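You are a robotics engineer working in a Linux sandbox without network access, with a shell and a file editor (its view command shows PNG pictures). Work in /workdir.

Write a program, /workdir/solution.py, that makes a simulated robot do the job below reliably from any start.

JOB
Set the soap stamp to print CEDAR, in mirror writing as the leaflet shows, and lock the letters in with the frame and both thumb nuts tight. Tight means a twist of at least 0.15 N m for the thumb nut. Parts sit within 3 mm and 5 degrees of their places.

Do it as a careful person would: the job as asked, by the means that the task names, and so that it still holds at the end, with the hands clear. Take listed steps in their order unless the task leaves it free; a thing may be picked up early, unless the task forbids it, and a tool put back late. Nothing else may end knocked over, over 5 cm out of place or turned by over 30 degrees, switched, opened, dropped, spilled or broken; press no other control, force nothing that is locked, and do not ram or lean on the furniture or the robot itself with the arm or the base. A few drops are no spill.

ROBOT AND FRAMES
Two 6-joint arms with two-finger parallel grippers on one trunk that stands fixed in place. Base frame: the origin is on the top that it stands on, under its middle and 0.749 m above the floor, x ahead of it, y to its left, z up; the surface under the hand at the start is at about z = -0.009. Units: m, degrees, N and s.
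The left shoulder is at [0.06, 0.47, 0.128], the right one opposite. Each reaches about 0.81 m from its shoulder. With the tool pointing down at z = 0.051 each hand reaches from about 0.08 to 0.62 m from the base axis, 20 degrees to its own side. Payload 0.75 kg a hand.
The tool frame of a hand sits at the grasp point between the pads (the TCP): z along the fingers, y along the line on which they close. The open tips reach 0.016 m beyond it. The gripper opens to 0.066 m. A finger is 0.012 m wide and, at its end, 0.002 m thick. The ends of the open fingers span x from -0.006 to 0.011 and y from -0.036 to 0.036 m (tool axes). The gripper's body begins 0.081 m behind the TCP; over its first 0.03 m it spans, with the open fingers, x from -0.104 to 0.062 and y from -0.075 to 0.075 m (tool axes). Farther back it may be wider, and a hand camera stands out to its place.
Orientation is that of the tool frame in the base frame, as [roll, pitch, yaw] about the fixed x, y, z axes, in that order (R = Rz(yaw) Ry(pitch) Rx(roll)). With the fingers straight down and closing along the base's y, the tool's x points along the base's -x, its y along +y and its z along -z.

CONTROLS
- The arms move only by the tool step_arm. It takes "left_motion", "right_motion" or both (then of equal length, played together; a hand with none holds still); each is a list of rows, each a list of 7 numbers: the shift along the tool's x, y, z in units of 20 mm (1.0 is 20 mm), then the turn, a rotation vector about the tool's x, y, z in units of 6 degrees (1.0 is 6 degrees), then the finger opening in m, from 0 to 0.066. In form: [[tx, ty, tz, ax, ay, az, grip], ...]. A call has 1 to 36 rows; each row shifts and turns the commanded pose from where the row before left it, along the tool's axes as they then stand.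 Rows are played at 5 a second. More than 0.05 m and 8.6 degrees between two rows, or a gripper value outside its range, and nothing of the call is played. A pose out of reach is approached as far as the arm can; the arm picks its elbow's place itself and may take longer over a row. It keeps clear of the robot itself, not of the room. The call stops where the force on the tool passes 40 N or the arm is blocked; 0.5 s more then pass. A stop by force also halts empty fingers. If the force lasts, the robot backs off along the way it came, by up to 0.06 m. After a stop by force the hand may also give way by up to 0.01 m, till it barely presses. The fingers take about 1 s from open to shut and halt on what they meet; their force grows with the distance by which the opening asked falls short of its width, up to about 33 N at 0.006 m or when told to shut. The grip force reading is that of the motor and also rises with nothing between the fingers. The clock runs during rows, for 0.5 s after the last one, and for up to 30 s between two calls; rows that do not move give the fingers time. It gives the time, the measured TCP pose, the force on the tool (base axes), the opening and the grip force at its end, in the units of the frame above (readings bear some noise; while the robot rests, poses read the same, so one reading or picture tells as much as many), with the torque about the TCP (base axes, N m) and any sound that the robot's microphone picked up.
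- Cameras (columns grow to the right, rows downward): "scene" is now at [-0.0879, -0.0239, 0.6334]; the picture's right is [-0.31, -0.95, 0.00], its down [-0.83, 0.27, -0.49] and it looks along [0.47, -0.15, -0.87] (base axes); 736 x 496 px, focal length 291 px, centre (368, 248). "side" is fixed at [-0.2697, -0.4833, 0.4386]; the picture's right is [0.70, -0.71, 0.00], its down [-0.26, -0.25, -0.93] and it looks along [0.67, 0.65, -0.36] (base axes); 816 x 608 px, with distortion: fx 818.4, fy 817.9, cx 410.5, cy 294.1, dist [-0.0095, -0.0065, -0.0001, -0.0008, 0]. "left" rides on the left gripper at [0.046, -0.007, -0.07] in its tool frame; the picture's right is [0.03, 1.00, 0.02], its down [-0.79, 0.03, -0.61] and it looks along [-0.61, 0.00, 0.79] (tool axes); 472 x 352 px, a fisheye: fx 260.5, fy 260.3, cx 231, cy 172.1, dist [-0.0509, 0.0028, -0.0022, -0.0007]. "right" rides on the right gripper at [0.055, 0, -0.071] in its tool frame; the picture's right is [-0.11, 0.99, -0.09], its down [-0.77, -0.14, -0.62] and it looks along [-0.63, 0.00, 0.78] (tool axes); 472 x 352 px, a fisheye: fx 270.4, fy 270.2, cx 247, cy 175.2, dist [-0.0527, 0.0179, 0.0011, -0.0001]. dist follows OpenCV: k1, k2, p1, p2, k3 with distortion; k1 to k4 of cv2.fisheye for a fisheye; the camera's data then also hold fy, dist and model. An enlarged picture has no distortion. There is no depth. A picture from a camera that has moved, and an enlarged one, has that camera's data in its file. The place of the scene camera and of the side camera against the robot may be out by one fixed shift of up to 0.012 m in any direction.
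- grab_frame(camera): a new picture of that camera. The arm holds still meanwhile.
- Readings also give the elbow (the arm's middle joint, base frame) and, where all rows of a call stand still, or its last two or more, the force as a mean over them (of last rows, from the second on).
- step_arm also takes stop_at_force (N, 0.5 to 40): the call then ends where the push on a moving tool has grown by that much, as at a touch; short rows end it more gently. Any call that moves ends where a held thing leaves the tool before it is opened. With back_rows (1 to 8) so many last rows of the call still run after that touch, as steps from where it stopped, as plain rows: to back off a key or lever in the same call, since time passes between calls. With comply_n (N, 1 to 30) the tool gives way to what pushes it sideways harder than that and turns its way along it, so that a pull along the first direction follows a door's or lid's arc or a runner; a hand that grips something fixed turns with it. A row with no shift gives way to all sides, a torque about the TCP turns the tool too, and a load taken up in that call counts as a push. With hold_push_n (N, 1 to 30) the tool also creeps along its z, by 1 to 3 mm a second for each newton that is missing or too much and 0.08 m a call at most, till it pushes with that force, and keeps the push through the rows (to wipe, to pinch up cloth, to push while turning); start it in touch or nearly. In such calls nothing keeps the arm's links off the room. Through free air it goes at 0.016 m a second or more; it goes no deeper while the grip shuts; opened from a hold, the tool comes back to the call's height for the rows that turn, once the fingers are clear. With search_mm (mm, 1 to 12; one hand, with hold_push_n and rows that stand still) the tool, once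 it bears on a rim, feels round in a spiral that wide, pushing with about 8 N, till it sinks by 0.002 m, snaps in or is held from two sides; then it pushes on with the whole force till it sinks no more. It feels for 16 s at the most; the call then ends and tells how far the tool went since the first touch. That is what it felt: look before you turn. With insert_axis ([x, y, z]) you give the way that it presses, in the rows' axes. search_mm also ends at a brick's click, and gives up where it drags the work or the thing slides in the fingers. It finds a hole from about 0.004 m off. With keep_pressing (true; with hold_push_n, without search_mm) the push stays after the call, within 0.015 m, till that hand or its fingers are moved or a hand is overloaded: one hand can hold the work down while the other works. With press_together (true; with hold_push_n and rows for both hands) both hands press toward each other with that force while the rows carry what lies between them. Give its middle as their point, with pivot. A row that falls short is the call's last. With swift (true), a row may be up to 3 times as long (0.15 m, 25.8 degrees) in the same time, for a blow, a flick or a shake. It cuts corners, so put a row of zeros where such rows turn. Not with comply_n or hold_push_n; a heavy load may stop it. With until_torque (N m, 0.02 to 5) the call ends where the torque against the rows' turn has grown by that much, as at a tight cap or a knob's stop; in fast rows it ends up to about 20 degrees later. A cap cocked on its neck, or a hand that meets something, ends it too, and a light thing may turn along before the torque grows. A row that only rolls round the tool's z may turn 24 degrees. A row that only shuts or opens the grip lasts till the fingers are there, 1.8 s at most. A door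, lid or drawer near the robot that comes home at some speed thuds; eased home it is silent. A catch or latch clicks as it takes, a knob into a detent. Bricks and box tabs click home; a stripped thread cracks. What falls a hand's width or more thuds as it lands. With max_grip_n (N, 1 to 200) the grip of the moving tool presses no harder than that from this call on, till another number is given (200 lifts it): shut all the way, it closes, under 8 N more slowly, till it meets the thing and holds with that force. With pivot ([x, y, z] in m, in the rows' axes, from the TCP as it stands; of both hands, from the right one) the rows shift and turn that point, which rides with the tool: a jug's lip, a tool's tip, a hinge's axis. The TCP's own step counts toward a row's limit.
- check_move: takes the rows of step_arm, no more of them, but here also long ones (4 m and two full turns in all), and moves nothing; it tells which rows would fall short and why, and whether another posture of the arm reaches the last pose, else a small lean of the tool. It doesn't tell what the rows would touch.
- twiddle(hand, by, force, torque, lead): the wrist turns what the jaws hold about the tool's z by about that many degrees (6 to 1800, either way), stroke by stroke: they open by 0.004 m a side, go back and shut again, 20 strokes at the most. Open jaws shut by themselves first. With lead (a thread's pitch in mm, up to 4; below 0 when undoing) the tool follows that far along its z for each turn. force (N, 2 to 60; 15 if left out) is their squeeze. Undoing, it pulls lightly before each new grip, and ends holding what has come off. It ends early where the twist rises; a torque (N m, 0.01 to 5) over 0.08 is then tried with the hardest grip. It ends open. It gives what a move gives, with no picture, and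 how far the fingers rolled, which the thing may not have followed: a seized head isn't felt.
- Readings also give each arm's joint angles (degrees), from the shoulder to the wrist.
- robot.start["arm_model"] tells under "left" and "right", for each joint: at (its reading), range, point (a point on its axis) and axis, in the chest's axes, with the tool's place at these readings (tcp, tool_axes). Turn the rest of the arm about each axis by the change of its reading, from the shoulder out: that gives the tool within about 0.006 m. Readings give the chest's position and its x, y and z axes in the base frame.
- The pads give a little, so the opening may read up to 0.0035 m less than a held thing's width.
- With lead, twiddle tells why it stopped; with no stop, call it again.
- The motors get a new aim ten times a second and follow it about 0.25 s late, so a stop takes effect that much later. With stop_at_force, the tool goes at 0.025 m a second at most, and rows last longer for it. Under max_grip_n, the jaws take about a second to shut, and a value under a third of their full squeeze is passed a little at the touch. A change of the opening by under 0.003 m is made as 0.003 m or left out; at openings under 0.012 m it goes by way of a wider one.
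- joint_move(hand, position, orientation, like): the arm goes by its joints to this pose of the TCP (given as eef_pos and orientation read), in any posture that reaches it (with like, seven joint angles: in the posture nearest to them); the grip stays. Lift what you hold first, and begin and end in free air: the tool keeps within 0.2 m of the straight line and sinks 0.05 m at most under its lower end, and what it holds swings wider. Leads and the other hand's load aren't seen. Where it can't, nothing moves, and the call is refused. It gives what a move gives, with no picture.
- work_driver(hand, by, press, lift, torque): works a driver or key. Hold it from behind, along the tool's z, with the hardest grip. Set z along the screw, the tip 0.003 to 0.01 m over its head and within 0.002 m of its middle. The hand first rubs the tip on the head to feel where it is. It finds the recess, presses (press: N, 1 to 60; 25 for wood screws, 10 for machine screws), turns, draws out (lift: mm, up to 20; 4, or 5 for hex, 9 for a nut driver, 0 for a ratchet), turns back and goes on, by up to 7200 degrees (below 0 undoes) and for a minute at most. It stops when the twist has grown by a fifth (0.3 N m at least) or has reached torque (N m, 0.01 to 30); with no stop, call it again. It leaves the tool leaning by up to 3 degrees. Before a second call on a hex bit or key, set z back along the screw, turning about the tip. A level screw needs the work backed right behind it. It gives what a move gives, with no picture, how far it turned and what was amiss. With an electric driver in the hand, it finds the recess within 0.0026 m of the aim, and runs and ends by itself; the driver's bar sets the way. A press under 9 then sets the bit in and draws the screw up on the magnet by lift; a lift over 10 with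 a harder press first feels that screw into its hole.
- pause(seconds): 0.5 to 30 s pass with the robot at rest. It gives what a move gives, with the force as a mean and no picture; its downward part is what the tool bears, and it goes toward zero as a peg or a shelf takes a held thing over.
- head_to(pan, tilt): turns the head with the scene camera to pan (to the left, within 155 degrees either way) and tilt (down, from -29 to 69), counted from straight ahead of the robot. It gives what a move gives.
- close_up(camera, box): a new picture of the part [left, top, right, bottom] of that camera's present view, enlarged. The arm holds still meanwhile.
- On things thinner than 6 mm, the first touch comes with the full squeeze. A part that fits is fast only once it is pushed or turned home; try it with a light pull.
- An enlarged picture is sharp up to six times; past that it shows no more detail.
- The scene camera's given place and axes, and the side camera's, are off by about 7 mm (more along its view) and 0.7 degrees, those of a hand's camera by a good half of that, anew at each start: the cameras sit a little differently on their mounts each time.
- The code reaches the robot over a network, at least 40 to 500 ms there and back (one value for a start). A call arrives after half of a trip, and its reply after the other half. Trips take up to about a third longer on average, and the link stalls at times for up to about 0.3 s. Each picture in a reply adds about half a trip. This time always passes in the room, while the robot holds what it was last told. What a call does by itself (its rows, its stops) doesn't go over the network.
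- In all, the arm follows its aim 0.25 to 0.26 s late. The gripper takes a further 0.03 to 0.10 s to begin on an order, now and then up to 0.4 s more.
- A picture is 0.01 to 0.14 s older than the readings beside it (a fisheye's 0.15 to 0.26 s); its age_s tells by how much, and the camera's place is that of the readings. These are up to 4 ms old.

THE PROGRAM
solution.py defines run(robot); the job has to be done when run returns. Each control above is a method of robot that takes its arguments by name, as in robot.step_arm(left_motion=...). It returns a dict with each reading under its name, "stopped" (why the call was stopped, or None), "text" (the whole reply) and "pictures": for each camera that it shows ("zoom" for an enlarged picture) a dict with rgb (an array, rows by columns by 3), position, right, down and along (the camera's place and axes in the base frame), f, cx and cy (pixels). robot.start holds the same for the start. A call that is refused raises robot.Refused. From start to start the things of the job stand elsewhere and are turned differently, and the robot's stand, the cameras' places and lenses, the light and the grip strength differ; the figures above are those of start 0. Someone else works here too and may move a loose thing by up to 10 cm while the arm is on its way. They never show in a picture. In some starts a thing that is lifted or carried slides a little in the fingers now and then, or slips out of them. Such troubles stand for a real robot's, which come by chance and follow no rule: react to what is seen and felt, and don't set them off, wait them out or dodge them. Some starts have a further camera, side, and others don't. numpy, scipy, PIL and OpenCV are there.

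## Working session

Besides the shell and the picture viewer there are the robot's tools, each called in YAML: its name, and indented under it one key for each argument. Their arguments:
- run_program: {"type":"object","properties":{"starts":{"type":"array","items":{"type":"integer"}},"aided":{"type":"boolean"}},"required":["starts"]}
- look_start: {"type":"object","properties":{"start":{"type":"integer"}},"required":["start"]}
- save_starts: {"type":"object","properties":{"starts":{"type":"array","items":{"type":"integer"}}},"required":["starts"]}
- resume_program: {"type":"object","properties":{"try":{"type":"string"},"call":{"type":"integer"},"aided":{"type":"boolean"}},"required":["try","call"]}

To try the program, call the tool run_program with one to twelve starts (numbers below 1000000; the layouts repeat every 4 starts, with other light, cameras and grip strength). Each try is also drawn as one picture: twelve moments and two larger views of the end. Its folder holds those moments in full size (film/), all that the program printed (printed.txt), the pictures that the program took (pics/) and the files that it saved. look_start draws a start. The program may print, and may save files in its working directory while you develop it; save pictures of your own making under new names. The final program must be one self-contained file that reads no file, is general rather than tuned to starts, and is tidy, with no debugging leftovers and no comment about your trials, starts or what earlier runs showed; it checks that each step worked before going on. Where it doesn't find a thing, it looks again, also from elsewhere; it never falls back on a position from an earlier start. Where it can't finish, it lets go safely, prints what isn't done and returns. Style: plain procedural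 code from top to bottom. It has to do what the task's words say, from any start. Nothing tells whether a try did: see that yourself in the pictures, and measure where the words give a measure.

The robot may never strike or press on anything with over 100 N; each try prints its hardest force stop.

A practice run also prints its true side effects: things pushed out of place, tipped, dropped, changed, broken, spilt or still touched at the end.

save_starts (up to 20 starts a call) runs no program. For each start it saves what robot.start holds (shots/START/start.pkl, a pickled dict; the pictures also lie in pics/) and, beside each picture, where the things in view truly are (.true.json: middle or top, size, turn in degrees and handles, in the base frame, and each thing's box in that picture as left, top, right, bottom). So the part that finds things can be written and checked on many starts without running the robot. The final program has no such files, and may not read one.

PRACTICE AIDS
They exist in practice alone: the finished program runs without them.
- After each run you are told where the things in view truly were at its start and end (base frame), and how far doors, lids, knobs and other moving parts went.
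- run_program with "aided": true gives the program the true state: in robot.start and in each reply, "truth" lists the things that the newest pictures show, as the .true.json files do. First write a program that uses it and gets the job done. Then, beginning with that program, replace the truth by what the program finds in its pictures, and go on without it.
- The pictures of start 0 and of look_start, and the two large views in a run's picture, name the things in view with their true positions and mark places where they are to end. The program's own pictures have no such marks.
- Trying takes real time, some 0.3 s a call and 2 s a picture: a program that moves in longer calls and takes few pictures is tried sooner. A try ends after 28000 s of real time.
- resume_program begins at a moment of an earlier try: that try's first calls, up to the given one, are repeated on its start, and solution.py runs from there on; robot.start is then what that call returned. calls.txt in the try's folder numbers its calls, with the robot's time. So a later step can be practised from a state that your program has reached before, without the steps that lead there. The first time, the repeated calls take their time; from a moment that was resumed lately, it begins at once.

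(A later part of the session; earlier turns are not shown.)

```bash
cd /workdir && cat src/d_look.py
```

```text
# ---------------------------------------------------------------- looking

def scene_spots(points):
    lens = world["lens"]
    local = carry(inv(world["scene"]), np.array(points, float))
    return local[:, :2] / local[:, 2:] * lens["f"] + [lens["cx"], lens["cy"]]


def scene_camera(robot, middles, zoom):
    """Enlarged pictures of the scene camera round these pixels."""
    size = np.array(world["lens"]["rgb"].shape[1::-1])
    half, views = np.ceil(size / zoom / 2), []
    for middle in middles:
        middle = np.clip(np.round(middle), half, size - half)
        reply = robot.close_up(camera="scene", box=[int(v) for v in (*(middle - half), *(middle + half))])
        views.append(prepare(reply["pictures"]["zoom"]))
    return {"pose": world["scene"], "views": views, "fingers": []}


def scan(robot, middle, zoom, count):
    """A square of so many by so many overlapping scene pictures round a point."""
    step = 0.78 * np.array(world["lens"]["rgb"].shape[1::-1]) / zoom
    tiles = np.array(list(itertools.product(range(count), repeat=2))) - (count - 1) / 2
    return scene_camera(robot, scene_spots([middle]) + tiles * step, zoom)


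def close_ups(robot, names):
    """Fully enlarged scene pictures that together show these parts."""
    room, tiles = np.array(world["lens"]["rgb"].shape[1::-1]) / 5.6 - 8, []
    for name in sorted(names, key=lambda name: parts[name][1, 3]):
        spots = scene_spots(corners_of(name, parts[name]))
        for k, tile in enumerate(tiles):
            if (np.ptp(np.r_[tile, spots], axis=0) < room).all():
                tiles[k] = np.r_[tile, spots]
                break
        else:
            tiles.append(spots)
    return scene_camera(robot, [(tile.min(0) + tile.max(0)) / 2 for tile in tiles], 5.6)


def flat_spread(name, shift=2.0):
    return np.array([shift, shift, 0, 0, 0, 0 if name in NUTS else 2.5 * shift if name in LETTERS else shift])


def over_holder(place):
    return (abs((inv(parts["holder"]) @ place)[:2, 3]) < sized((HOLDER_X, HOLDER_Y))).all()


def in_work_area(place):
    return 100 < place[0, 3] < world["far edge"] and abs(place[1, 3]) < arms["left"]["points"][0, 1]


def discover(camera, name, floor=0.0):
    """The best place on the board for an upright part, of those that look like it and are not taken."""
    best = (0.0, None)
    for score, place in candidates(camera, name, floor, 8 if name in NUTS else 3):
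        taken = any(kind(other) == kind(name) and norm((there - place)[:2, 3]) < sized(11)
                    for other, there in parts.items())
        if in_work_area(place) and not taken and not over_holder(place):
            place, confirmed = fit_part(camera, name, place, flat_spread(name, 2.5))
            if confirmed > 0.6 and score > 0.5:
                best = max(best, (score + confirmed, place), key=first)
    return best


def find_kit(robot, pan, down):
    """Find the upright parts with the scene camera, and that camera's pose over the board."""
    parts.clear()
    world["far edge"] = np.inf
    take_readings(robot.head_to(pan=pan, tilt=down))
    take_readings(robot.pause(seconds=1))
    world["lens"] = robot.grab_frame(camera="scene")["pictures"]["scene"]
    world["scene"] = stated_pose(world["lens"])
    world["eye"] = eye = world["scene"][:3, 3].copy()
    camera, fits = scan(robot, (300, 15 * pan, 0), 2.2, 1), []
    for scale in (0.88, 0.98, 1.08, 1.18, 1.3):
        world["scale"] = scale
        for score, place in candidates(camera, "holder", count=1):
            place, confirmed = fit_part(camera, "holder", place, [12, 6, 20, 0, 0, 2], tries=2000)
            ratio = eye[2] / (eye[2] - place[2, 3])
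            place[:3, 3] = eye + ratio * (place[:3, 3] - eye)
            fits.append((confirmed + score, scale * ratio, place))
    if not fits:
        return
    _, world["scale"], parts["holder"] = max(fits, key=first)
    camera = scan(robot, parts["holder"][:3, 3] + (35, 0, 0), 4.6, 2)
    for name in ("frame",) + NUTS + tuple(LETTERS):
        _, place = discover(camera, name, 7.5 * (name == "frame"))
        if place is not None:
            parts[name] = place
    fit_together(camera, {name: [10, 10, 3 * (name == "frame"), 0, 0, 5] for name in parts}, [0, 0, 40, 2, 2, 0],
                 (6, 6, 5, 4, 3, 3, 2, 2))
    world["scene"] = camera["pose"]
    for name in list(parts):
        if support(camera, visible_edges(camera, name, parts[name])) < 0.65:
            del parts[name]


def hand_camera(robot, arm, half=118):
    """An enlarged picture of what lies at and below the fingertips."""
    lens = arm["lens"]
    top = max(0, int(lens["cy"]) - 172)
    corners = [int(lens["cx"]) - half, top, int(lens["cx"]) + half, min(top + 2 * half, len(lens["rgb"]))]
    view = prepare(robot.close_up(camera=arm["hand"], box=corners)["pictures"]["zoom"])
    return {"pose": tool_now(arm) @ camera_seat(arm), "views": [view],
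            "fingers": finger_frames(inv(camera_seat(arm)), arm["gap"])}


def within_reach(arm, position, radius):
    out = position[:2] - arm["points"][0, :2]
    return np.r_[arm["points"][0, :2] + out * min(1, radius / norm(out)), position[2]]


def fly_over(robot, arm, middle, views):
    """Pictures of a point from a few sides, each with the arm's joint readings and finger gap."""
    arm.update(part="finger", grip=np.eye(4), opening=50.0)
    shots = []
    for (x, y, z), angle in views:
        position = middle + (min(x, world["far edge"] - 80 - middle[0]), y * arm["side"], z)
        move(robot, arm, pointing_down(within_reach(arm, position, 520), angle * arm["side"]), rest=3)
        shots.append((arm["joints"], arm["gap"], hand_camera(robot, arm, 140)))
    return shots


def calibrate(robot, arm):
    """Learn where a hand's camera sits and how the arm's joint readings are off."""
    shots = fly_over(robot, arm, parts["holder"][:3, 3], KIT_VIEWS)
    gap = np.mean([gap for _, gap, _ in shots])
    edges = np.concatenate([moved_edges(frame, shapes["finger"]["edges"]) for frame in finger_frames(np.eye(4), gap)])
    camera = {"pose": arm["seat"], "views": [shot["views"][0] for _, _, shot in shots]}
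    tip, spread = np.array([PAD_X, 0, TIP]), np.array([4, 4, 4, 0.25, 0.25, 0.25])
    camera["pose"] = inv(search([camera], edges, tip, spread, 3000)) @ camera["pose"]
    arm["seat"] = camera["pose"] = inv(align(camera, edges, tip, spread)) @ camera["pose"]
    if support(camera, edges) < 0.6:
        raise Setback(f"the {arm['hand']} camera does not show its fingers clearly")
    good = 0
    for joints, _, camera in shots:
        arm["joints"] = joints
        camera.update(pose=tool_now(arm) @ camera_seat(arm), fingers=finger_frames(inv(camera_seat(arm)), gap))
        spread = np.array([3, 3, 3, 0.7, 0.7, 0.7] if good else [8, 8, 8, 3, 3, 3])
        if fit_camera(camera, parts, tool_now(arm)[:3, 3], spread, 2000 if good else 10000) > 0.65:
            learn(arm, camera["pose"])
            good += 1
    if good < 3:
        raise Setback(f"the {arm['hand']} camera does not show the kit where the scene camera does")


def settle_scale():
    """Give the map the true size that the arms' travel has shown."""
    ratio = 1 / (1 + world["errors"][6] / 100)
    shift = world["eye"] * (ratio - 1)
    for frame in [*parts.values(), world["scene"]]:
        frame[:3, 3] = frame[:3, 3] * ratio - shift * (1, 1, 0)
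    world["scale"] *= ratio
    world["errors"][2] += shift[2]
    world["errors"][6] = 0
    world["doubt"] -= np.outer(world["doubt"][6], world["doubt"][6]) / world["doubt"][6, 6]


def get_ready(robot, attempt):
    forget_calibration(robot)
    find_kit(robot, (0, 12, -12)[attempt % 3], (58, 52)[attempt % 2])
    if "holder" not in parts or "frame" not in parts or len({*LETTERS, *NUTS} - {*parts}) > min(attempt, 5):
        parts.clear()
        raise Setback("too little of the kit is found")
    for arm in arms.values():
        calibrate(robot, arm)
        park(robot, arm)
    settle_scale()
    world["first places"] = {name: place.copy() for name, place in parts.items()}
    world["far edge"] = max(place[0, 3] for place in parts.values()) + 110  # the leaflet stands beyond


def on_holder(name):
    return inv(parts["holder"]) @ parts[name]


def resting():
    return [name for name in parts if all(arm["held"] != name for arm in arms.values())]


def stamp():
    """The holder and the parts that rest on it."""
    return [name for name in resting() if over_holder(parts[name])]


def see_held(camera, arm):
    """Measure how the held part sits in the fingers; tells whether it is seen there and has not swung round."""
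    name, grip, tool, pad = arm["held"], arm["grip"], tool_now(arm), np.array([PAD_X, 0, TIP - 2])
    best = (0.65, None)
    for shift, turn, tries, swings in ((1.5, 2.5, 600, [0]), (4, 6, 4000, [0]), (3, 5, 2000, range(-45, 46, 15))):
        for swing in swings:
            guess = tool @ about(pad, swing * np.eye(6)[4]) @ grip
            place, confirmed = fit_part(camera, name, guess, np.repeat([shift, turn], 3), carry(tool, pad), tries)
            best = max(best, (confirmed, place), key=first)
        if best[0] > 0.77:
            break
    if best[1] is None:
        return False
    parts[name], arm["grip"] = best[1], inv(tool) @ best[1]
    return norm(difference(arm["grip"], grip)[3:]) < 12


def look(robot, arm, names, least=0.6):
    """Take a picture with a hand's camera, and from it the hand's pose against these parts."""
    camera = hand_camera(robot, arm)
    if arm["held"] and not see_held(camera, arm):
        raise Setback(f"{arm['held']} does not sit right in the fingers")
    tip, fits = carry(tool_now(arm), np.array([PAD_X, 0, TIP])), []
    for shift, tries in ((1.5, 800), (4.5, 4000)):
        trial = dict(camera)
        fits.append((fit_camera(trial, names, tip, np.array([shift, shift, 1.5, 0.1, 0.1, 0.4 * shift]), tries), trial))
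        if fits[-1][0] > 0.8:
            break
    confirmed, fitted = max(fits, key=first)
    if confirmed < least:
        raise Setback(f"{names[0]} is not where it was")
    arm["trim"] = fitted["pose"] @ inv(camera["pose"]) @ arm["trim"]
    return fitted


def refit(camera, name, shift):
    """Follow a part that may have slid by about so much."""
    place, confirmed = fit_part(camera, name, parts[name], flat_spread(name, shift))
    if confirmed > 0.6:
        parts[name] = place


def inspect(robot, arm):
    """Measure the hand and the parts on the holder against the holder itself."""
    camera = look(robot, arm, [name for name in stamp() if name not in LETTERS], 0.45)
    rough = camera["pose"]
    for name in stamp()[1:]:
        refit(camera, name, 0.8)
    fit_together(camera, {name: flat_spread(name, 0.3) for name in stamp()[1:]} | {"holder": np.zeros(6)},
                 [0.5, 0.5, 0.5, 0.1, 0.1, 0.3], (4, 4, 3, 2, 2))
    arm["trim"] = camera["pose"] @ inv(rough) @ arm["trim"]


def sight(robot, arm, name):
    """Measure a loose part from close by."""
    camera, doubt = hand_camera(robot, arm), 2 if tilt(parts[name]) > 3 else 0.2
    for spread, tries in (([1.5, 1.5, 1.2, doubt, doubt, 2], 800), ([5, 5, 6, 4, 4, 6], 6000)):
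        if name in NUTS and doubt < 1:
            spread[5] = 0
        place, confirmed = fit_part(camera, name, parts[name], spread, tries=tries)
        if confirmed > 0.7:
            parts[name] = place
            return
    lose(name, "is not where it was")


# ---------------------------------------------------------------- seeking what has moved or fallen

def views_from_above(robot, arm, middle, views):
    cameras = [camera for _, _, camera in fly_over(robot, arm, middle, views)]
    park(robot, arm)
    for camera in cameras:
        trial = dict(camera)
        if fit_camera(trial, resting(), middle, np.array([2, 2, 1.5, 0.1, 0.1, 0.5]), 800) > 0.6:
            camera["pose"] = trial["pose"]
    return cameras


def free_arms():
    return [arm for arm in arms.values() if not arm["held"]]


def wider_views(robot):
    """Ever wider pictures of the table, then those of the hands from above."""
    middle = world["first places"]["holder"][:3, 3]
    for zoom, count in ((4.6, 2), (4.2, 3)):
        yield scan(robot, middle + (35, 0, 0), zoom, count)
    for arm in free_arms():
        yield from views_from_above(robot, arm, middle, KIT_VIEWS)


def fit_stamp(camera, guess, shift):
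    """How well the pictures show the holder and all that is on it near a guessed place, and that place."""
    old = parts["holder"]
    trial = dict(camera, pose=old @ inv(guess) @ camera["pose"])
    confirmed = fit_camera(trial, stamp(), old[:3, 3], flat_spread("holder", shift), 1000)
    return confirmed, camera["pose"] @ inv(trial["pose"]) @ old


def seek_stamp(robot, best):
    """Search the table for a better fit of the holder than this one."""
    for k, camera in enumerate(wider_views(robot)):
        guesses = [place @ spin(angle) for _, place in candidates(camera, "holder") for angle in (0, 180)]
        guesses += [laid_flat(place @ inv(on_holder(letter)), 0) for letter in stamp() if letter in WORD
                    for _, place in candidates(camera, letter, float(sized(POCKET_FLOOR)), 1)]
        for guess in guesses:
            if guess[:3, 0] @ parts["holder"][:3, 0] > 0 and in_work_area(guess):
                best = max(best, fit_stamp(camera, guess, 3), key=first)
        if best[0] > (0.45 if k else 0.7):
            return best
    raise Setback("the holder is not found")


def follow_stamp(robot, camera):
    """Move the holder on the map, with all that is on it, to where it is seen."""
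    best = max((fit_stamp(camera, parts["holder"], shift) for shift in (1.5, 4)), key=first)
    if best[0] < 0.7:
        best = seek_stamp(robot, best)
    parts.update({name: best[1] @ on_holder(name) for name in stamp()})


def missing():
    return sorted({*STEPS, *world["first places"]} - {*parts})


def find_upright(camera, name):
    floors = [0.0, world["first places"][name][2, 3]] if name == "frame" else [0.0]
    merit, place = max((discover(camera, name, floor) for floor in floors), key=first)
    if merit > 1.4:
        parts[name] = place


def fit_from_sides(cameras, name, place, doubt=1):
    """How well these cameras' pictures confirm a part near this pose, and the pose that they give."""
    for shift, turn, tries in ((doubt, 2 * doubt + 1, 300 * doubt ** 2), (0.3, 0.5, 0)):
        supports = []
        for camera in cameras:
            place, confirmed = fit_part(camera, name, place, np.repeat([shift, turn], 3),
                                        corners_of(name, place).mean(0), tries)
            supports.append(confirmed)
    return np.mean(supports), place


def come_to_rest(name, place):
    """A measured pose, levelled where the part all but stands upright or a block all but lies on its flank."""
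    if tilt(place) < 3:
        return laid_flat(place, place[2, 3])
    if name in LETTERS and abs(place[2, 0]) > 0.985 and lowest(name, place) < -1:
        turn = np.degrees(np.cross(place[:3, 0] * place[2, 0], (0, 0, 1)))
        place = about(corners_of(name, place).mean(0), np.r_[0, 0, 0, turn]) @ place
    return up(max(0, -lowest(name, place))) @ place


def identify_stray(cameras, name, spot):
    """Put on the map a missing part of this one's kind that lies near a spot, any way up."""
    fits = []
    for cover, place in frame_fits(cameras, spot) if name == "frame" else outline_fits(cameras, name, spot[:3, 3]):
        if name not in LETTERS and place[2, 2] < 0:
            place = place @ about(sized(shapes[name]["corners"].mean(0)), np.array([0, 0, 0, 180, 0, 0]))
        confirmed, place = fit_from_sides(cameras[1:], name, place)
        fits.append((confirmed + cover / 2, place))
    place = max(fits, key=first)[1]
    confirmed, place, name = max([(*fit_from_sides(cameras[1:], other, place @ spin(angle)), other)
                                  for other in missing() if kind(other) == kind(name) for angle in (0, 180)], key=first)
    if confirmed > (0.75 if name == "frame" else 0.6):
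        parts[name] = come_to_rest(name, place)
    return name in parts


def close_views(robot, middle):
    arm = min(free_arms(), key=lambda arm: norm(middle - arm["points"][0]))
    return views_from_above(robot, arm, middle, PART_VIEWS)


def find_stray(robot, camera, name, visited):
    """Look closely at new spots where a part seems to lie; the frame has no telling colour."""
    if name == "frame":
        spots = [(1, laid_flat(world["last places"][name], 30))] + candidates(camera, name, 10.0)
    else:
        spots = colour_patches(camera, name)
    for _, spot in [each for each in spots if in_work_area(each[1])][:2]:
        middle = spot[:3, 3]
        if name in parts or any(sort == kind(name) and norm(middle - point) < 20 for sort, point in visited):
            continue
        if not identify_stray([scan(robot, middle, 5.6, 1)] + close_views(robot, middle), name, spot):
            visited.append((kind(name), middle))


def seek(robot):
    """Search for the missing parts, first upright on the board, then lying anyhow."""
    if not missing():
        return
    visited = []
    for camera in wider_views(robot):
        for name in missing():
            find_upright(camera, name)
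        for name in missing():
            find_stray(robot, camera, name, visited)
        if not missing():
            return


def recheck(robot, names):
    """Measure doubtful parts on the holder from close by, and forget those that are not there."""
    cameras = close_views(robot, np.mean([corners_of(name, parts[name]).mean(0) for name in names], axis=0))
    for name in names:
        confirmed, place = max((fit_from_sides(cameras, name, parts[name], doubt) for doubt in (1, 2, 3)), key=first)
        if confirmed > 0.6:
            parts[name] = come_to_rest(name, place)
        else:
            forget(name)


def survey(robot, fixed):
    """Check with the scene camera that each part that can move is where it was, and seek those that are not."""
    for name in resting():
        if tilt(parts[name]) > 5 and name not in stamp():
            forget(name)
    camera, old = close_ups(robot, resting()), parts["holder"]
    follow_stamp(robot, camera)
    if norm(difference(parts["holder"], old)) > 3:
        camera = close_ups(robot, resting())
    unsure, doubtful = [name for name in resting()[1:] if name not in fixed], []
    seek(robot)
    sought = missing()
    for name in unsure:
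        place, confirmed = fit_part(camera, name, parts[name], flat_spread(name, 1.5))
        unseen = confirmed < 0.65 and len(visible_edges(camera, name, parts[name])) > 25
        if name in stamp():
            if unseen or tilt(place) > 5 or norm(difference(place, parts[name])[:2]) > 2:
                doubtful.append(name)
        elif unseen:
            forget(name)
        else:
            parts[name] = place
    if doubtful:
        recheck(robot, doubtful)
    if missing() != sought:
        seek(robot)
    for name in missing():
        if name in STEPS:
            raise Setback(f"{name} is not found")
        del world["first places"][name]
```

```bash
cd /workdir && cat src/f_job.py
```

```text
# ---------------------------------------------------------------- taking and leaving parts

def travel(robot, arm, place):
    arm["trim"] = np.eye(4)
    move(robot, arm, max(place, at_carry_height(arm["part"], place), key=lambda each: each[2, 3]), rest=2)


def rise(robot, arm):
    """Go straight up till the hand and its load clear all parts."""
    start = grip_now(arm)
    needed = at_carry_height(arm["part"], start)[2, 3] - start[2, 3]
    for lift in (12, 30, needed):
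        if not 6 < lift <= needed:
            continue
        if joints_for(arm, up(lift) @ start @ inv(arm["grip"])) is None:
            heave(robot, arm, start[2, 3] + lift - grip_now(arm)[2, 3])
        else:
            move(robot, arm, up(lift) @ start, pace=8.0 if lift <= 30 else 15.0)


def reach_round(robot, arm, hold):
    """Bring the open fingers along their length to both sides of a part."""
    def short_by(length):
        return parts[name] @ inv(grip) @ up(-length) @ grip

    name, grip, width = hold["part"], hold["grip"], hold["width"]
    arm.update(hold, opening=min(66, width + 14))
    over = TIP - corners_of(name, grip)[:, 2].min() + 8
    travel(robot, arm, short_by(over + 20))
    for length in (over, 3):
        if is_seated(name):
            inspect(robot, arm)
        else:
            sight(robot, arm, name)
        room = clearance(carry(parts[name] @ inv(grip), hand_points(width)), name)
        arm["opening"] = min(66, width + np.clip(room, 9, 14))
        move(robot, arm, short_by(length), pace=8.0)
        if norm(difference(short_by(length), grip_now(arm))[:3]) > 14:
            raise Setback(f"something keeps the fingers from {name}")
        settle(robot, arm, short_by(length), [3, 3, 6, 2, 2, 2], run_up=False, tries=3)


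def close_on(robot, arm):
    name = arm["part"]
    if settle(robot, arm, parts[name], [0.6 if name in NUTS else 1.0, 1.0, 1.4, 0.8, 0.8, 1.0], tries=10) > 3:
        raise Setback(f"the fingers do not get round {name}")
    set_fingers(robot, arm, 0, max_grip_n=18 if name in NUTS else 25)
    if not -5 < arm["gap"] - arm["width"] < 2:
        lose(name, "did not come between the fingers as it should")
    arm["held"] = name


def let_go(robot, arm, height):
    """Leave the held part to rest at this height, and rise from it."""
    parts[arm["part"]], arm["held"] = laid_flat(grip_now(arm), height), None
    set_fingers(robot, arm, arm["gap"] + 10)
    rise(robot, arm)


def put_down(robot, arm, spot):
    """Leave the held part on a free spot; the next survey finds how it has come to rest."""
    travel(robot, arm, spot)
    planned = arm["grip"]
    see_held(hand_camera(robot, arm), arm)
    if 180 - tilt(spot @ inv(arm["grip"])) > LEAN + 2:
        floor, spot = lowest(arm["part"], spot), spot @ inv(planned) @ arm["grip"]
        spot = up(floor - lowest(arm["part"], spot)) @ spot
    move(robot, arm, up(9) @ spot, pace=8.0)
    settle(robot, arm, up(9) @ spot, [4, 4, 4, 1.5, 1.5, 3], run_up=False, tries=3)
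    sink(robot, arm, spot[2, 3] - 1.5)
    let_go(robot, arm, 0)
    forget(arm["part"])


def withdraw(robot, arm):
    if not arm["parked"] and "part" in arm:
        if not arm["held"] and arm["opening"] == 0:
            set_fingers(robot, arm, arm["gap"] + 10)
        rise(robot, arm)
        here = tool_now(arm)[:3, 3]
        joints = joints_for(arm, pose(within_reach(arm, here + (0, 0, 50), 480) - here) @ tool_now(arm))
        turn_joints(robot, arm, -8 * np.eye(6)[1] if joints is None else joints - arm["joints"])
    park(robot, arm)
    check_held(arm)


# ---------------------------------------------------------------- the steps of the leaflet

def seat(x, z, y=0.0):
    return parts["holder"] @ pose(sized((x, y, z)))


def slot(letter):
    return (2 - WORD.index(letter)) * LETTER_PITCH


def stud_for(nut):
    """The top of the stud that a nut is on, else of the free one, else of that on its side."""
    other, = set(NUTS) - {nut}
    own_x, other_x = on_holder(nut)[0, 3], on_holder(other)[0, 3]
    side = own_x if is_seated(nut) else -other_x if is_seated(other) else own_x - other_x
    return parts["holder"] @ spin(0 if side > 0 else 180) @ pose(sized((STUD_X, 0, STUD_TOP)))


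def goals_of(name):
    if name in LETTERS:
        return [seat(slot(name), POCKET_FLOOR) if name in WORD else world["first places"][name]]
    if name == "frame":
        return likenesses(name, seat(0, FRAME_SEAT))
    return [stud_for(name) @ spin(side + turn / 2) for side, turn in zip((0, 180), STROKES)]


def is_seated(name, slack=2.3):
    """Whether a part is at its place, within so many mm; for a nut, anywhere on a stud."""
    if name not in resting():
        return False
    if name in NUTS:
        return norm(abs(on_holder(name)[:2, 3]) - sized((STUD_X, 0))) < 0.7 * slack and tilt(parts[name]) < 2 * slack
    misses = [difference(parts[name], goal) for goal in goals_of(name)]
    return any(norm(miss[:3]) < slack and norm(miss[3:]) < 1.75 * slack for miss in misses)


def row_extent(letters):
    """The lowest and highest x and y of these blocks' bodies on the holder, in kit units."""
    body = sized(box((-BLOCK_X, BLOCK_X), (-BLOCK_Y, BLOCK_Y), (0,))[0])
    corners = np.concatenate([carry(on_holder(letter), body) for letter in letters])[:, :2] / sized(1)
    return np.array([corners.min(0), corners.max(0)])


def locked():
    """The parts that can no longer leave their places."""
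    if "frame" in parts and any(map(is_seated, NUTS)):
        return [*WORD, "frame", *world["tight"]]
    return [*WORD] if is_seated("frame") else []


def is_done(name):
    """Whether a part needs no more work; till the frame is on, a letter also has to be in line with its window."""
    if name in locked() or name in NUTS:
        return name in locked()
    if name in WORD:
        return is_seated(name) and (abs(row_extent(name)) < (WINDOW_X - 0.2, WINDOW_Y - 0.4)).all()
    return is_seated(name) if name == "frame" else name not in world["first places"] or is_seated(name, 10)


def is_knocked(name):
    """Whether a spare block has been tipped over or spun round."""
    miss = difference(parts[name], world["first places"][name])
    return tilt(parts[name]) > 20 or norm(miss[:3]) < 30 and norm(miss[3:]) > 25


def next_to_neighbour(letter):
    """The x on the holder at which a block touches the one before it, in kit units."""
    before = WORD[:WORD.index(letter)]
    return on_holder(before[-1])[0, 3] / sized(1) - 2 * BLOCK_X if before else slot(letter)


def enter_pocket(robot, arm, letter):
    """Lower a block into the mouth of the pocket, clear of its neighbour."""
    travel(robot, arm, seat(slot(letter) - 7, 0))
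    look(robot, arm, stamp())
    x = next_to_neighbour(letter)
    entry = max(x - 3, (x + BLOCK_X - POCKET_X) / 2)
    for apart, z in ((7, POCKET_FLOOR + LETTER_TOP + 3), (7, HOLDER_TOP + 14), (5, HOLDER_TOP + 6)):
        move(robot, arm, seat(x - apart, z), pace=8.0)
        settle(robot, arm, seat(x - apart, z), [1.5, 1.5, 2.5, 1, 1, 1], tries=6)
    for _ in range(4):
        look(robot, arm, stamp())
        settle(robot, arm, seat(entry, HOLDER_TOP - 1), [max(0.4, 0.35 * sized(x - entry)), 0.6, 2, 1, 1, 0.6], 5)
        if sink(robot, arm, sized(HOLDER_TOP - 3)) < 2.3:
            return
        heave(robot, arm, 5)
    raise Setback(f"{letter} does not enter the pocket")


def set_letter(robot, arm, letter):
    """Bring a block that hangs in the pocket up to its neighbour, and leave it on the pocket's floor."""
    x = np.clip(next_to_neighbour(letter), slot(letter), slot(letter) + 0.8)
    look(robot, arm, stamp())
    settle(robot, arm, seat(x, POCKET_FLOOR), [0.5, 0.35, 2, 1, 1, 0.5], 4, run_up=False)
    if sink(robot, arm, sized(POCKET_FLOOR)) > 5:
        raise Setback(f"{letter} does not go down in the pocket")
    let_go(robot, arm, sized(POCKET_FLOOR))
    inspect(robot, arm)


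def lower_frame(robot, arm, goal, slack, run_up):
    """Aim the frame from just above a pose and lower it past it; where it catches, lift it and tell so."""
    settle(robot, arm, goal, slack, 3.5, run_up, tries=10)
    sink(robot, arm, goal[2, 3] - 3.5)
    see_held(hand_camera(robot, arm), arm)
    window = carry(grip_now(arm), sized(box((-WINDOW_X, WINDOW_X), (-WINDOW_Y, WINDOW_Y), (0,))[0]))
    if window[:, 2].max() < goal[2, 3] - 1.2:
        return True
    heave(robot, arm, goal[2, 3] + 4 - grip_now(arm)[2, 3])
    return False


def set_frame(robot, arm, goal):
    """Lower the frame's window over the row of letters, then its holes over the studs."""
    turned, tops = inv(seat(0, FRAME_SEAT)) @ goal, POCKET_FLOOR + BLOCK_TOP
    travel(robot, arm, goal)
    look(robot, arm, stamp())
    move(robot, arm, seat(0, tops + 6) @ turned, pace=8.0)
    for attempt in range(5):
        camera = look(robot, arm, stamp(), 0.45)
        if attempt:
            for letter in WORD:
                refit(camera, letter, 0.5)
        low, high = row_extent(WORD)
        (x, y), room = (low + high) / 2, sized((WINDOW_X, WINDOW_Y) - (high - low) / 2)
        if lower_frame(robot, arm, seat(x, tops, y) @ turned, [*np.clip(0.4 * room, 0.3, 0.6), 1.5, 2, 0.8, 0.3], True):
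            break
    else:
        raise Setback("the frame catches on the letters")
    if not any(lower_frame(robot, arm, seat(0, STUD_TOP - 1.5) @ turned, [0.6, 0.6, 2, 2, 0.8, 0.4], False)
               for _ in range(4)):
        raise Setback("the frame catches on the studs")
    settle(robot, arm, up(3.5) @ goal, [1, 1, 1.5, 2.5, 1.2, 1], run_up=False, tries=4)
    let_go(robot, arm, goal[2, 3])
    inspect(robot, arm)


def roll(robot, arm, angle):
    """Turn the hand clockwise about its own axis; tells the twist that the wrist then bears."""
    way = np.sign(arm["axes"][5] @ arm["tool"][:3, 2])
    return play(robot, arm, [arm["aim"] + np.eye(6)[5] * way * angle], rest=2)[arm["hand"] + "_torque"][2]


def stroke_from(goal):
    """How far the hand may turn a nut from this pose."""
    return 2 * (heading(inv(parts["holder"]) @ goal) % 180)


def holds_fast(robot, arm):
    """Pull lightly at the held nut; where it stays on its stud, let go of it and tell so."""
    look(robot, arm, ["holder", "frame"], 0.5)
    start, aim, droop = grip_now(arm), arm["aim"], arm["droop"]
    for _ in range(3):
        if grip_now(arm)[2, 3] < start[2, 3] + 4.5:
            heave(robot, arm, start[2, 3] + 6 - grip_now(arm)[2, 3])
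    arm["droop"] = droop
    look(robot, arm, ["holder", "frame"], 0.5)
    if grip_now(arm)[2, 3] > start[2, 3] + 2.5:
        return False
    play(robot, arm, [(aim + arm["aim"]) / 2])
    parts[arm["part"]], arm["held"] = laid_flat(start, start[2, 3]), None
    set_fingers(robot, arm, arm["width"] + 10)
    return True


def start_nut(robot, arm, goal):
    """Set the held nut on its stud and give it its first turn, till it has taken the thread."""
    travel(robot, arm, goal)
    inspect(robot, arm)
    for attempt in range(7):
        move(robot, arm, up(8) @ goal, pace=8.0)
        look(robot, arm, ["holder", "frame"])
        aim = goal @ spin(144 * attempt) @ pose((0.6 * (attempt > 1), 0, 0)) @ spin(-144 * attempt)
        try:
            settle(robot, arm, aim, [0.5, 0.5, 1.6, 1, 1, 3], 5, tries=10)
            sink(robot, arm, goal[2, 3] - 0.5)
            roll(robot, arm, stroke_from(goal) / max(1, norm(arm["grip"][:2, 3]) / 2))
            if holds_fast(robot, arm):
                return
        except Setback:
            arm["held"] = None  # it may hang on the thread, and must not be carried off with the stamp
            raise
    raise Setback(f"{arm['part']} does not take the thread")


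def nut_gap(robot, arm, nut, goal):
    """Measure how high a nut stands above the frame."""
    camera = look(robot, arm, ["holder", "frame"], 0.45)
    for height, tries in ((1, 500), (4, 3000)):
        place, confirmed = fit_part(camera, nut, laid_flat(goal, parts[nut][2, 3]), [0.4, 0.4, height, 0, 0, 0],
                                    tries=tries)
        if confirmed > 0.6 and norm((place - goal)[:2, 3]) < 1.5:
            parts[nut] = place
            return place[2, 3] - sized(FRAME_SEAT + FRAME_TOP)
    lose(nut, "is not seen on its stud")


def tighten(robot, arm, force):
    """Turn the nut on with a firm grip; tells whether it stood the twist that counts as tight."""
    opening = arm["opening"]
    set_fingers(robot, arm, 0, max_grip_n=force)
    twists = [roll(robot, arm, angle) for angle in (6, 3, 3)]
    while len(twists) < 9 and np.mean(twists[-3:]) < TIGHT:
        twists.append(roll(robot, arm, 3))
    set_fingers(robot, arm, opening)
    return np.mean(twists[-3:]) >= TIGHT


def screw_nut(robot, arm, hold, goal):
    """Run a nut down in short strokes with a light grip, then tighten it."""
    nut = hold["part"]
    arm.update(hold, opening=hold["width"] + 10)
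    wide, rows = arm["opening"] / 1000, round(stroke_from(goal) / 18)
    stroke = [[0] * 7] + [[0] * 5 + [3, 0]] * rows + [[0] * 6 + [wide]] + [[0] * 5 + [-3, wide]] * rows
    gaps, force, proofs, anchor = [], 18, 0, inv(arm["trim"]) @ goal
    while len(gaps) < 6 or gaps[-1] < max(2, gaps[-6] - 0.7) and force < 32:
        gaps.append(nut_gap(robot, arm, nut, goal))
        crept = (inv(goal) @ arm["trim"] @ anchor)[1, 3]  # the holder creeps after fingers that close off centre
        aim = parts[nut] @ pose((0, np.clip(0.4 * crept, -0.7, 0.7), 0))
        if settle(robot, arm, aim, [0.9, 0.8, 1.5, 1.2, 1.2, 2], run_up=False, tries=8) > 2.5:
            raise Setback(f"the fingers do not get round {nut}")
        if proofs or len(gaps) > 2 and gaps[-3] - 0.5 < gaps[-1] < 2:
            force += 1
            if tighten(robot, arm, min(force, 25)):
                proofs += 1
                if proofs == 2:
                    world["tight"].append(nut)
                    return
                continue
            move(robot, arm, parts[nut])
        take_readings(robot.step_arm(**{arm["hand"] + "_motion": stroke * (12 // rows)}, max_grip_n=8))
    raise Setback(f"{nut} does not come tight")


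def finish_in_place(robot, name):
    """Go on with a nut that is on its stud, or straighten a block that is in the pocket."""
    if name in NUTS:
        arm, hold, parts[name] = plan_in_place(name, [laid_flat(goal, parts[name][2, 3]) for goal in goals_of(name)])
        goal = parts[name]
        reach_round(robot, arm, hold)
        screw_nut(robot, arm, hold, goal)
    else:
        arm, hold, _ = plan_in_place(name, [parts[name]])
        reach_round(robot, arm, hold)
        close_on(robot, arm)
        heave(robot, arm, 3)
        set_letter(robot, arm, name)


def bring(robot, name, goals):
    """Take a part to its place, or as far on its way as one hold allows; with no goals, to a free spot."""
    arm, hold, parts[name], end = plan_move(name, goals)
    final = name in STEPS and any(end is goal for goal in goals)
    if final and name == "frame":
        arm.update(hold, opening=60)
        travel(robot, arm, end)
        inspect(robot, arm)
        if name not in stamp() and not all(map(is_done, WORD)):
            return
    reach_round(robot, arm, hold)
    on_stud = name in NUTS and is_seated(name, 8)
    close_on(robot, arm)
    if on_stud and holds_fast(robot, arm):
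        return
    rise(robot, arm)
    if not final:
        put_down(robot, arm, end)
    elif name in WORD:
        enter_pocket(robot, arm, name)
        set_letter(robot, arm, name)
    elif name == "frame":
        set_frame(robot, arm, end)
    else:
        start_nut(robot, arm, end)
        screw_nut(robot, arm, hold, end)


def do_step(robot, name):
    """Work on one part, once the later parts that are in its way have been taken off the holder."""
    near = name in WORD and is_seated(name, 6)
    later = [*WORD[WORD.index(name) + 1:], "frame"] if name in WORD else []
    in_way = [each for each in later if each in stamp() and not (near and is_seated(each, 6))]
    if in_way:
        bring(robot, max(in_way[::-1], key=lambda each: not is_seated(each, 6)), [])
    elif near or name in NUTS and is_seated(name):
        finish_in_place(robot, name)
    else:
        bring(robot, name, [] if name in LETTERS and tilt(parts[name]) > 5 else goals_of(name))


def clear_hands(robot):
    """Park both arms, after laying aside what they hold."""
    for arm in sorted(arms.values(), key=lambda arm: arm["parked"]):
        withdraw(robot, arm)
        if arm["held"]:
            try:
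                survey(robot, locked())
            finally:
                put_down(robot, arm, spot_aside(arm, arm)[1])
                withdraw(robot, arm)


def run(robot):
    build_shapes()
    set_up_arms(robot)
    steps, setbacks = list(STEPS), 0
    for attempt in range(50):
        try:
            clear_hands(robot)
            if "first places" not in world:
                get_ready(robot, attempt)
            survey(robot, locked())
            steps = [name for name in parts if name not in steps and is_knocked(name)] + steps
            if all(map(is_done, steps)):
                print("The stamp is set to CEDAR, with the frame on and both nuts tight.")
                return
            do_step(robot, next(name for name in steps if not is_done(name)))
            setbacks = 0
        except (Setback, robot.Refused) as trouble:
            print("Setback:", trouble)
            setbacks += 1
            if setbacks == 8:
                break
    try:
        clear_hands(robot)
    except (Setback, robot.Refused) as trouble:
        print("Setback:", trouble)
    print("Not done:", ", ".join(name for name in steps if not is_done(name)) or "the last check")
```

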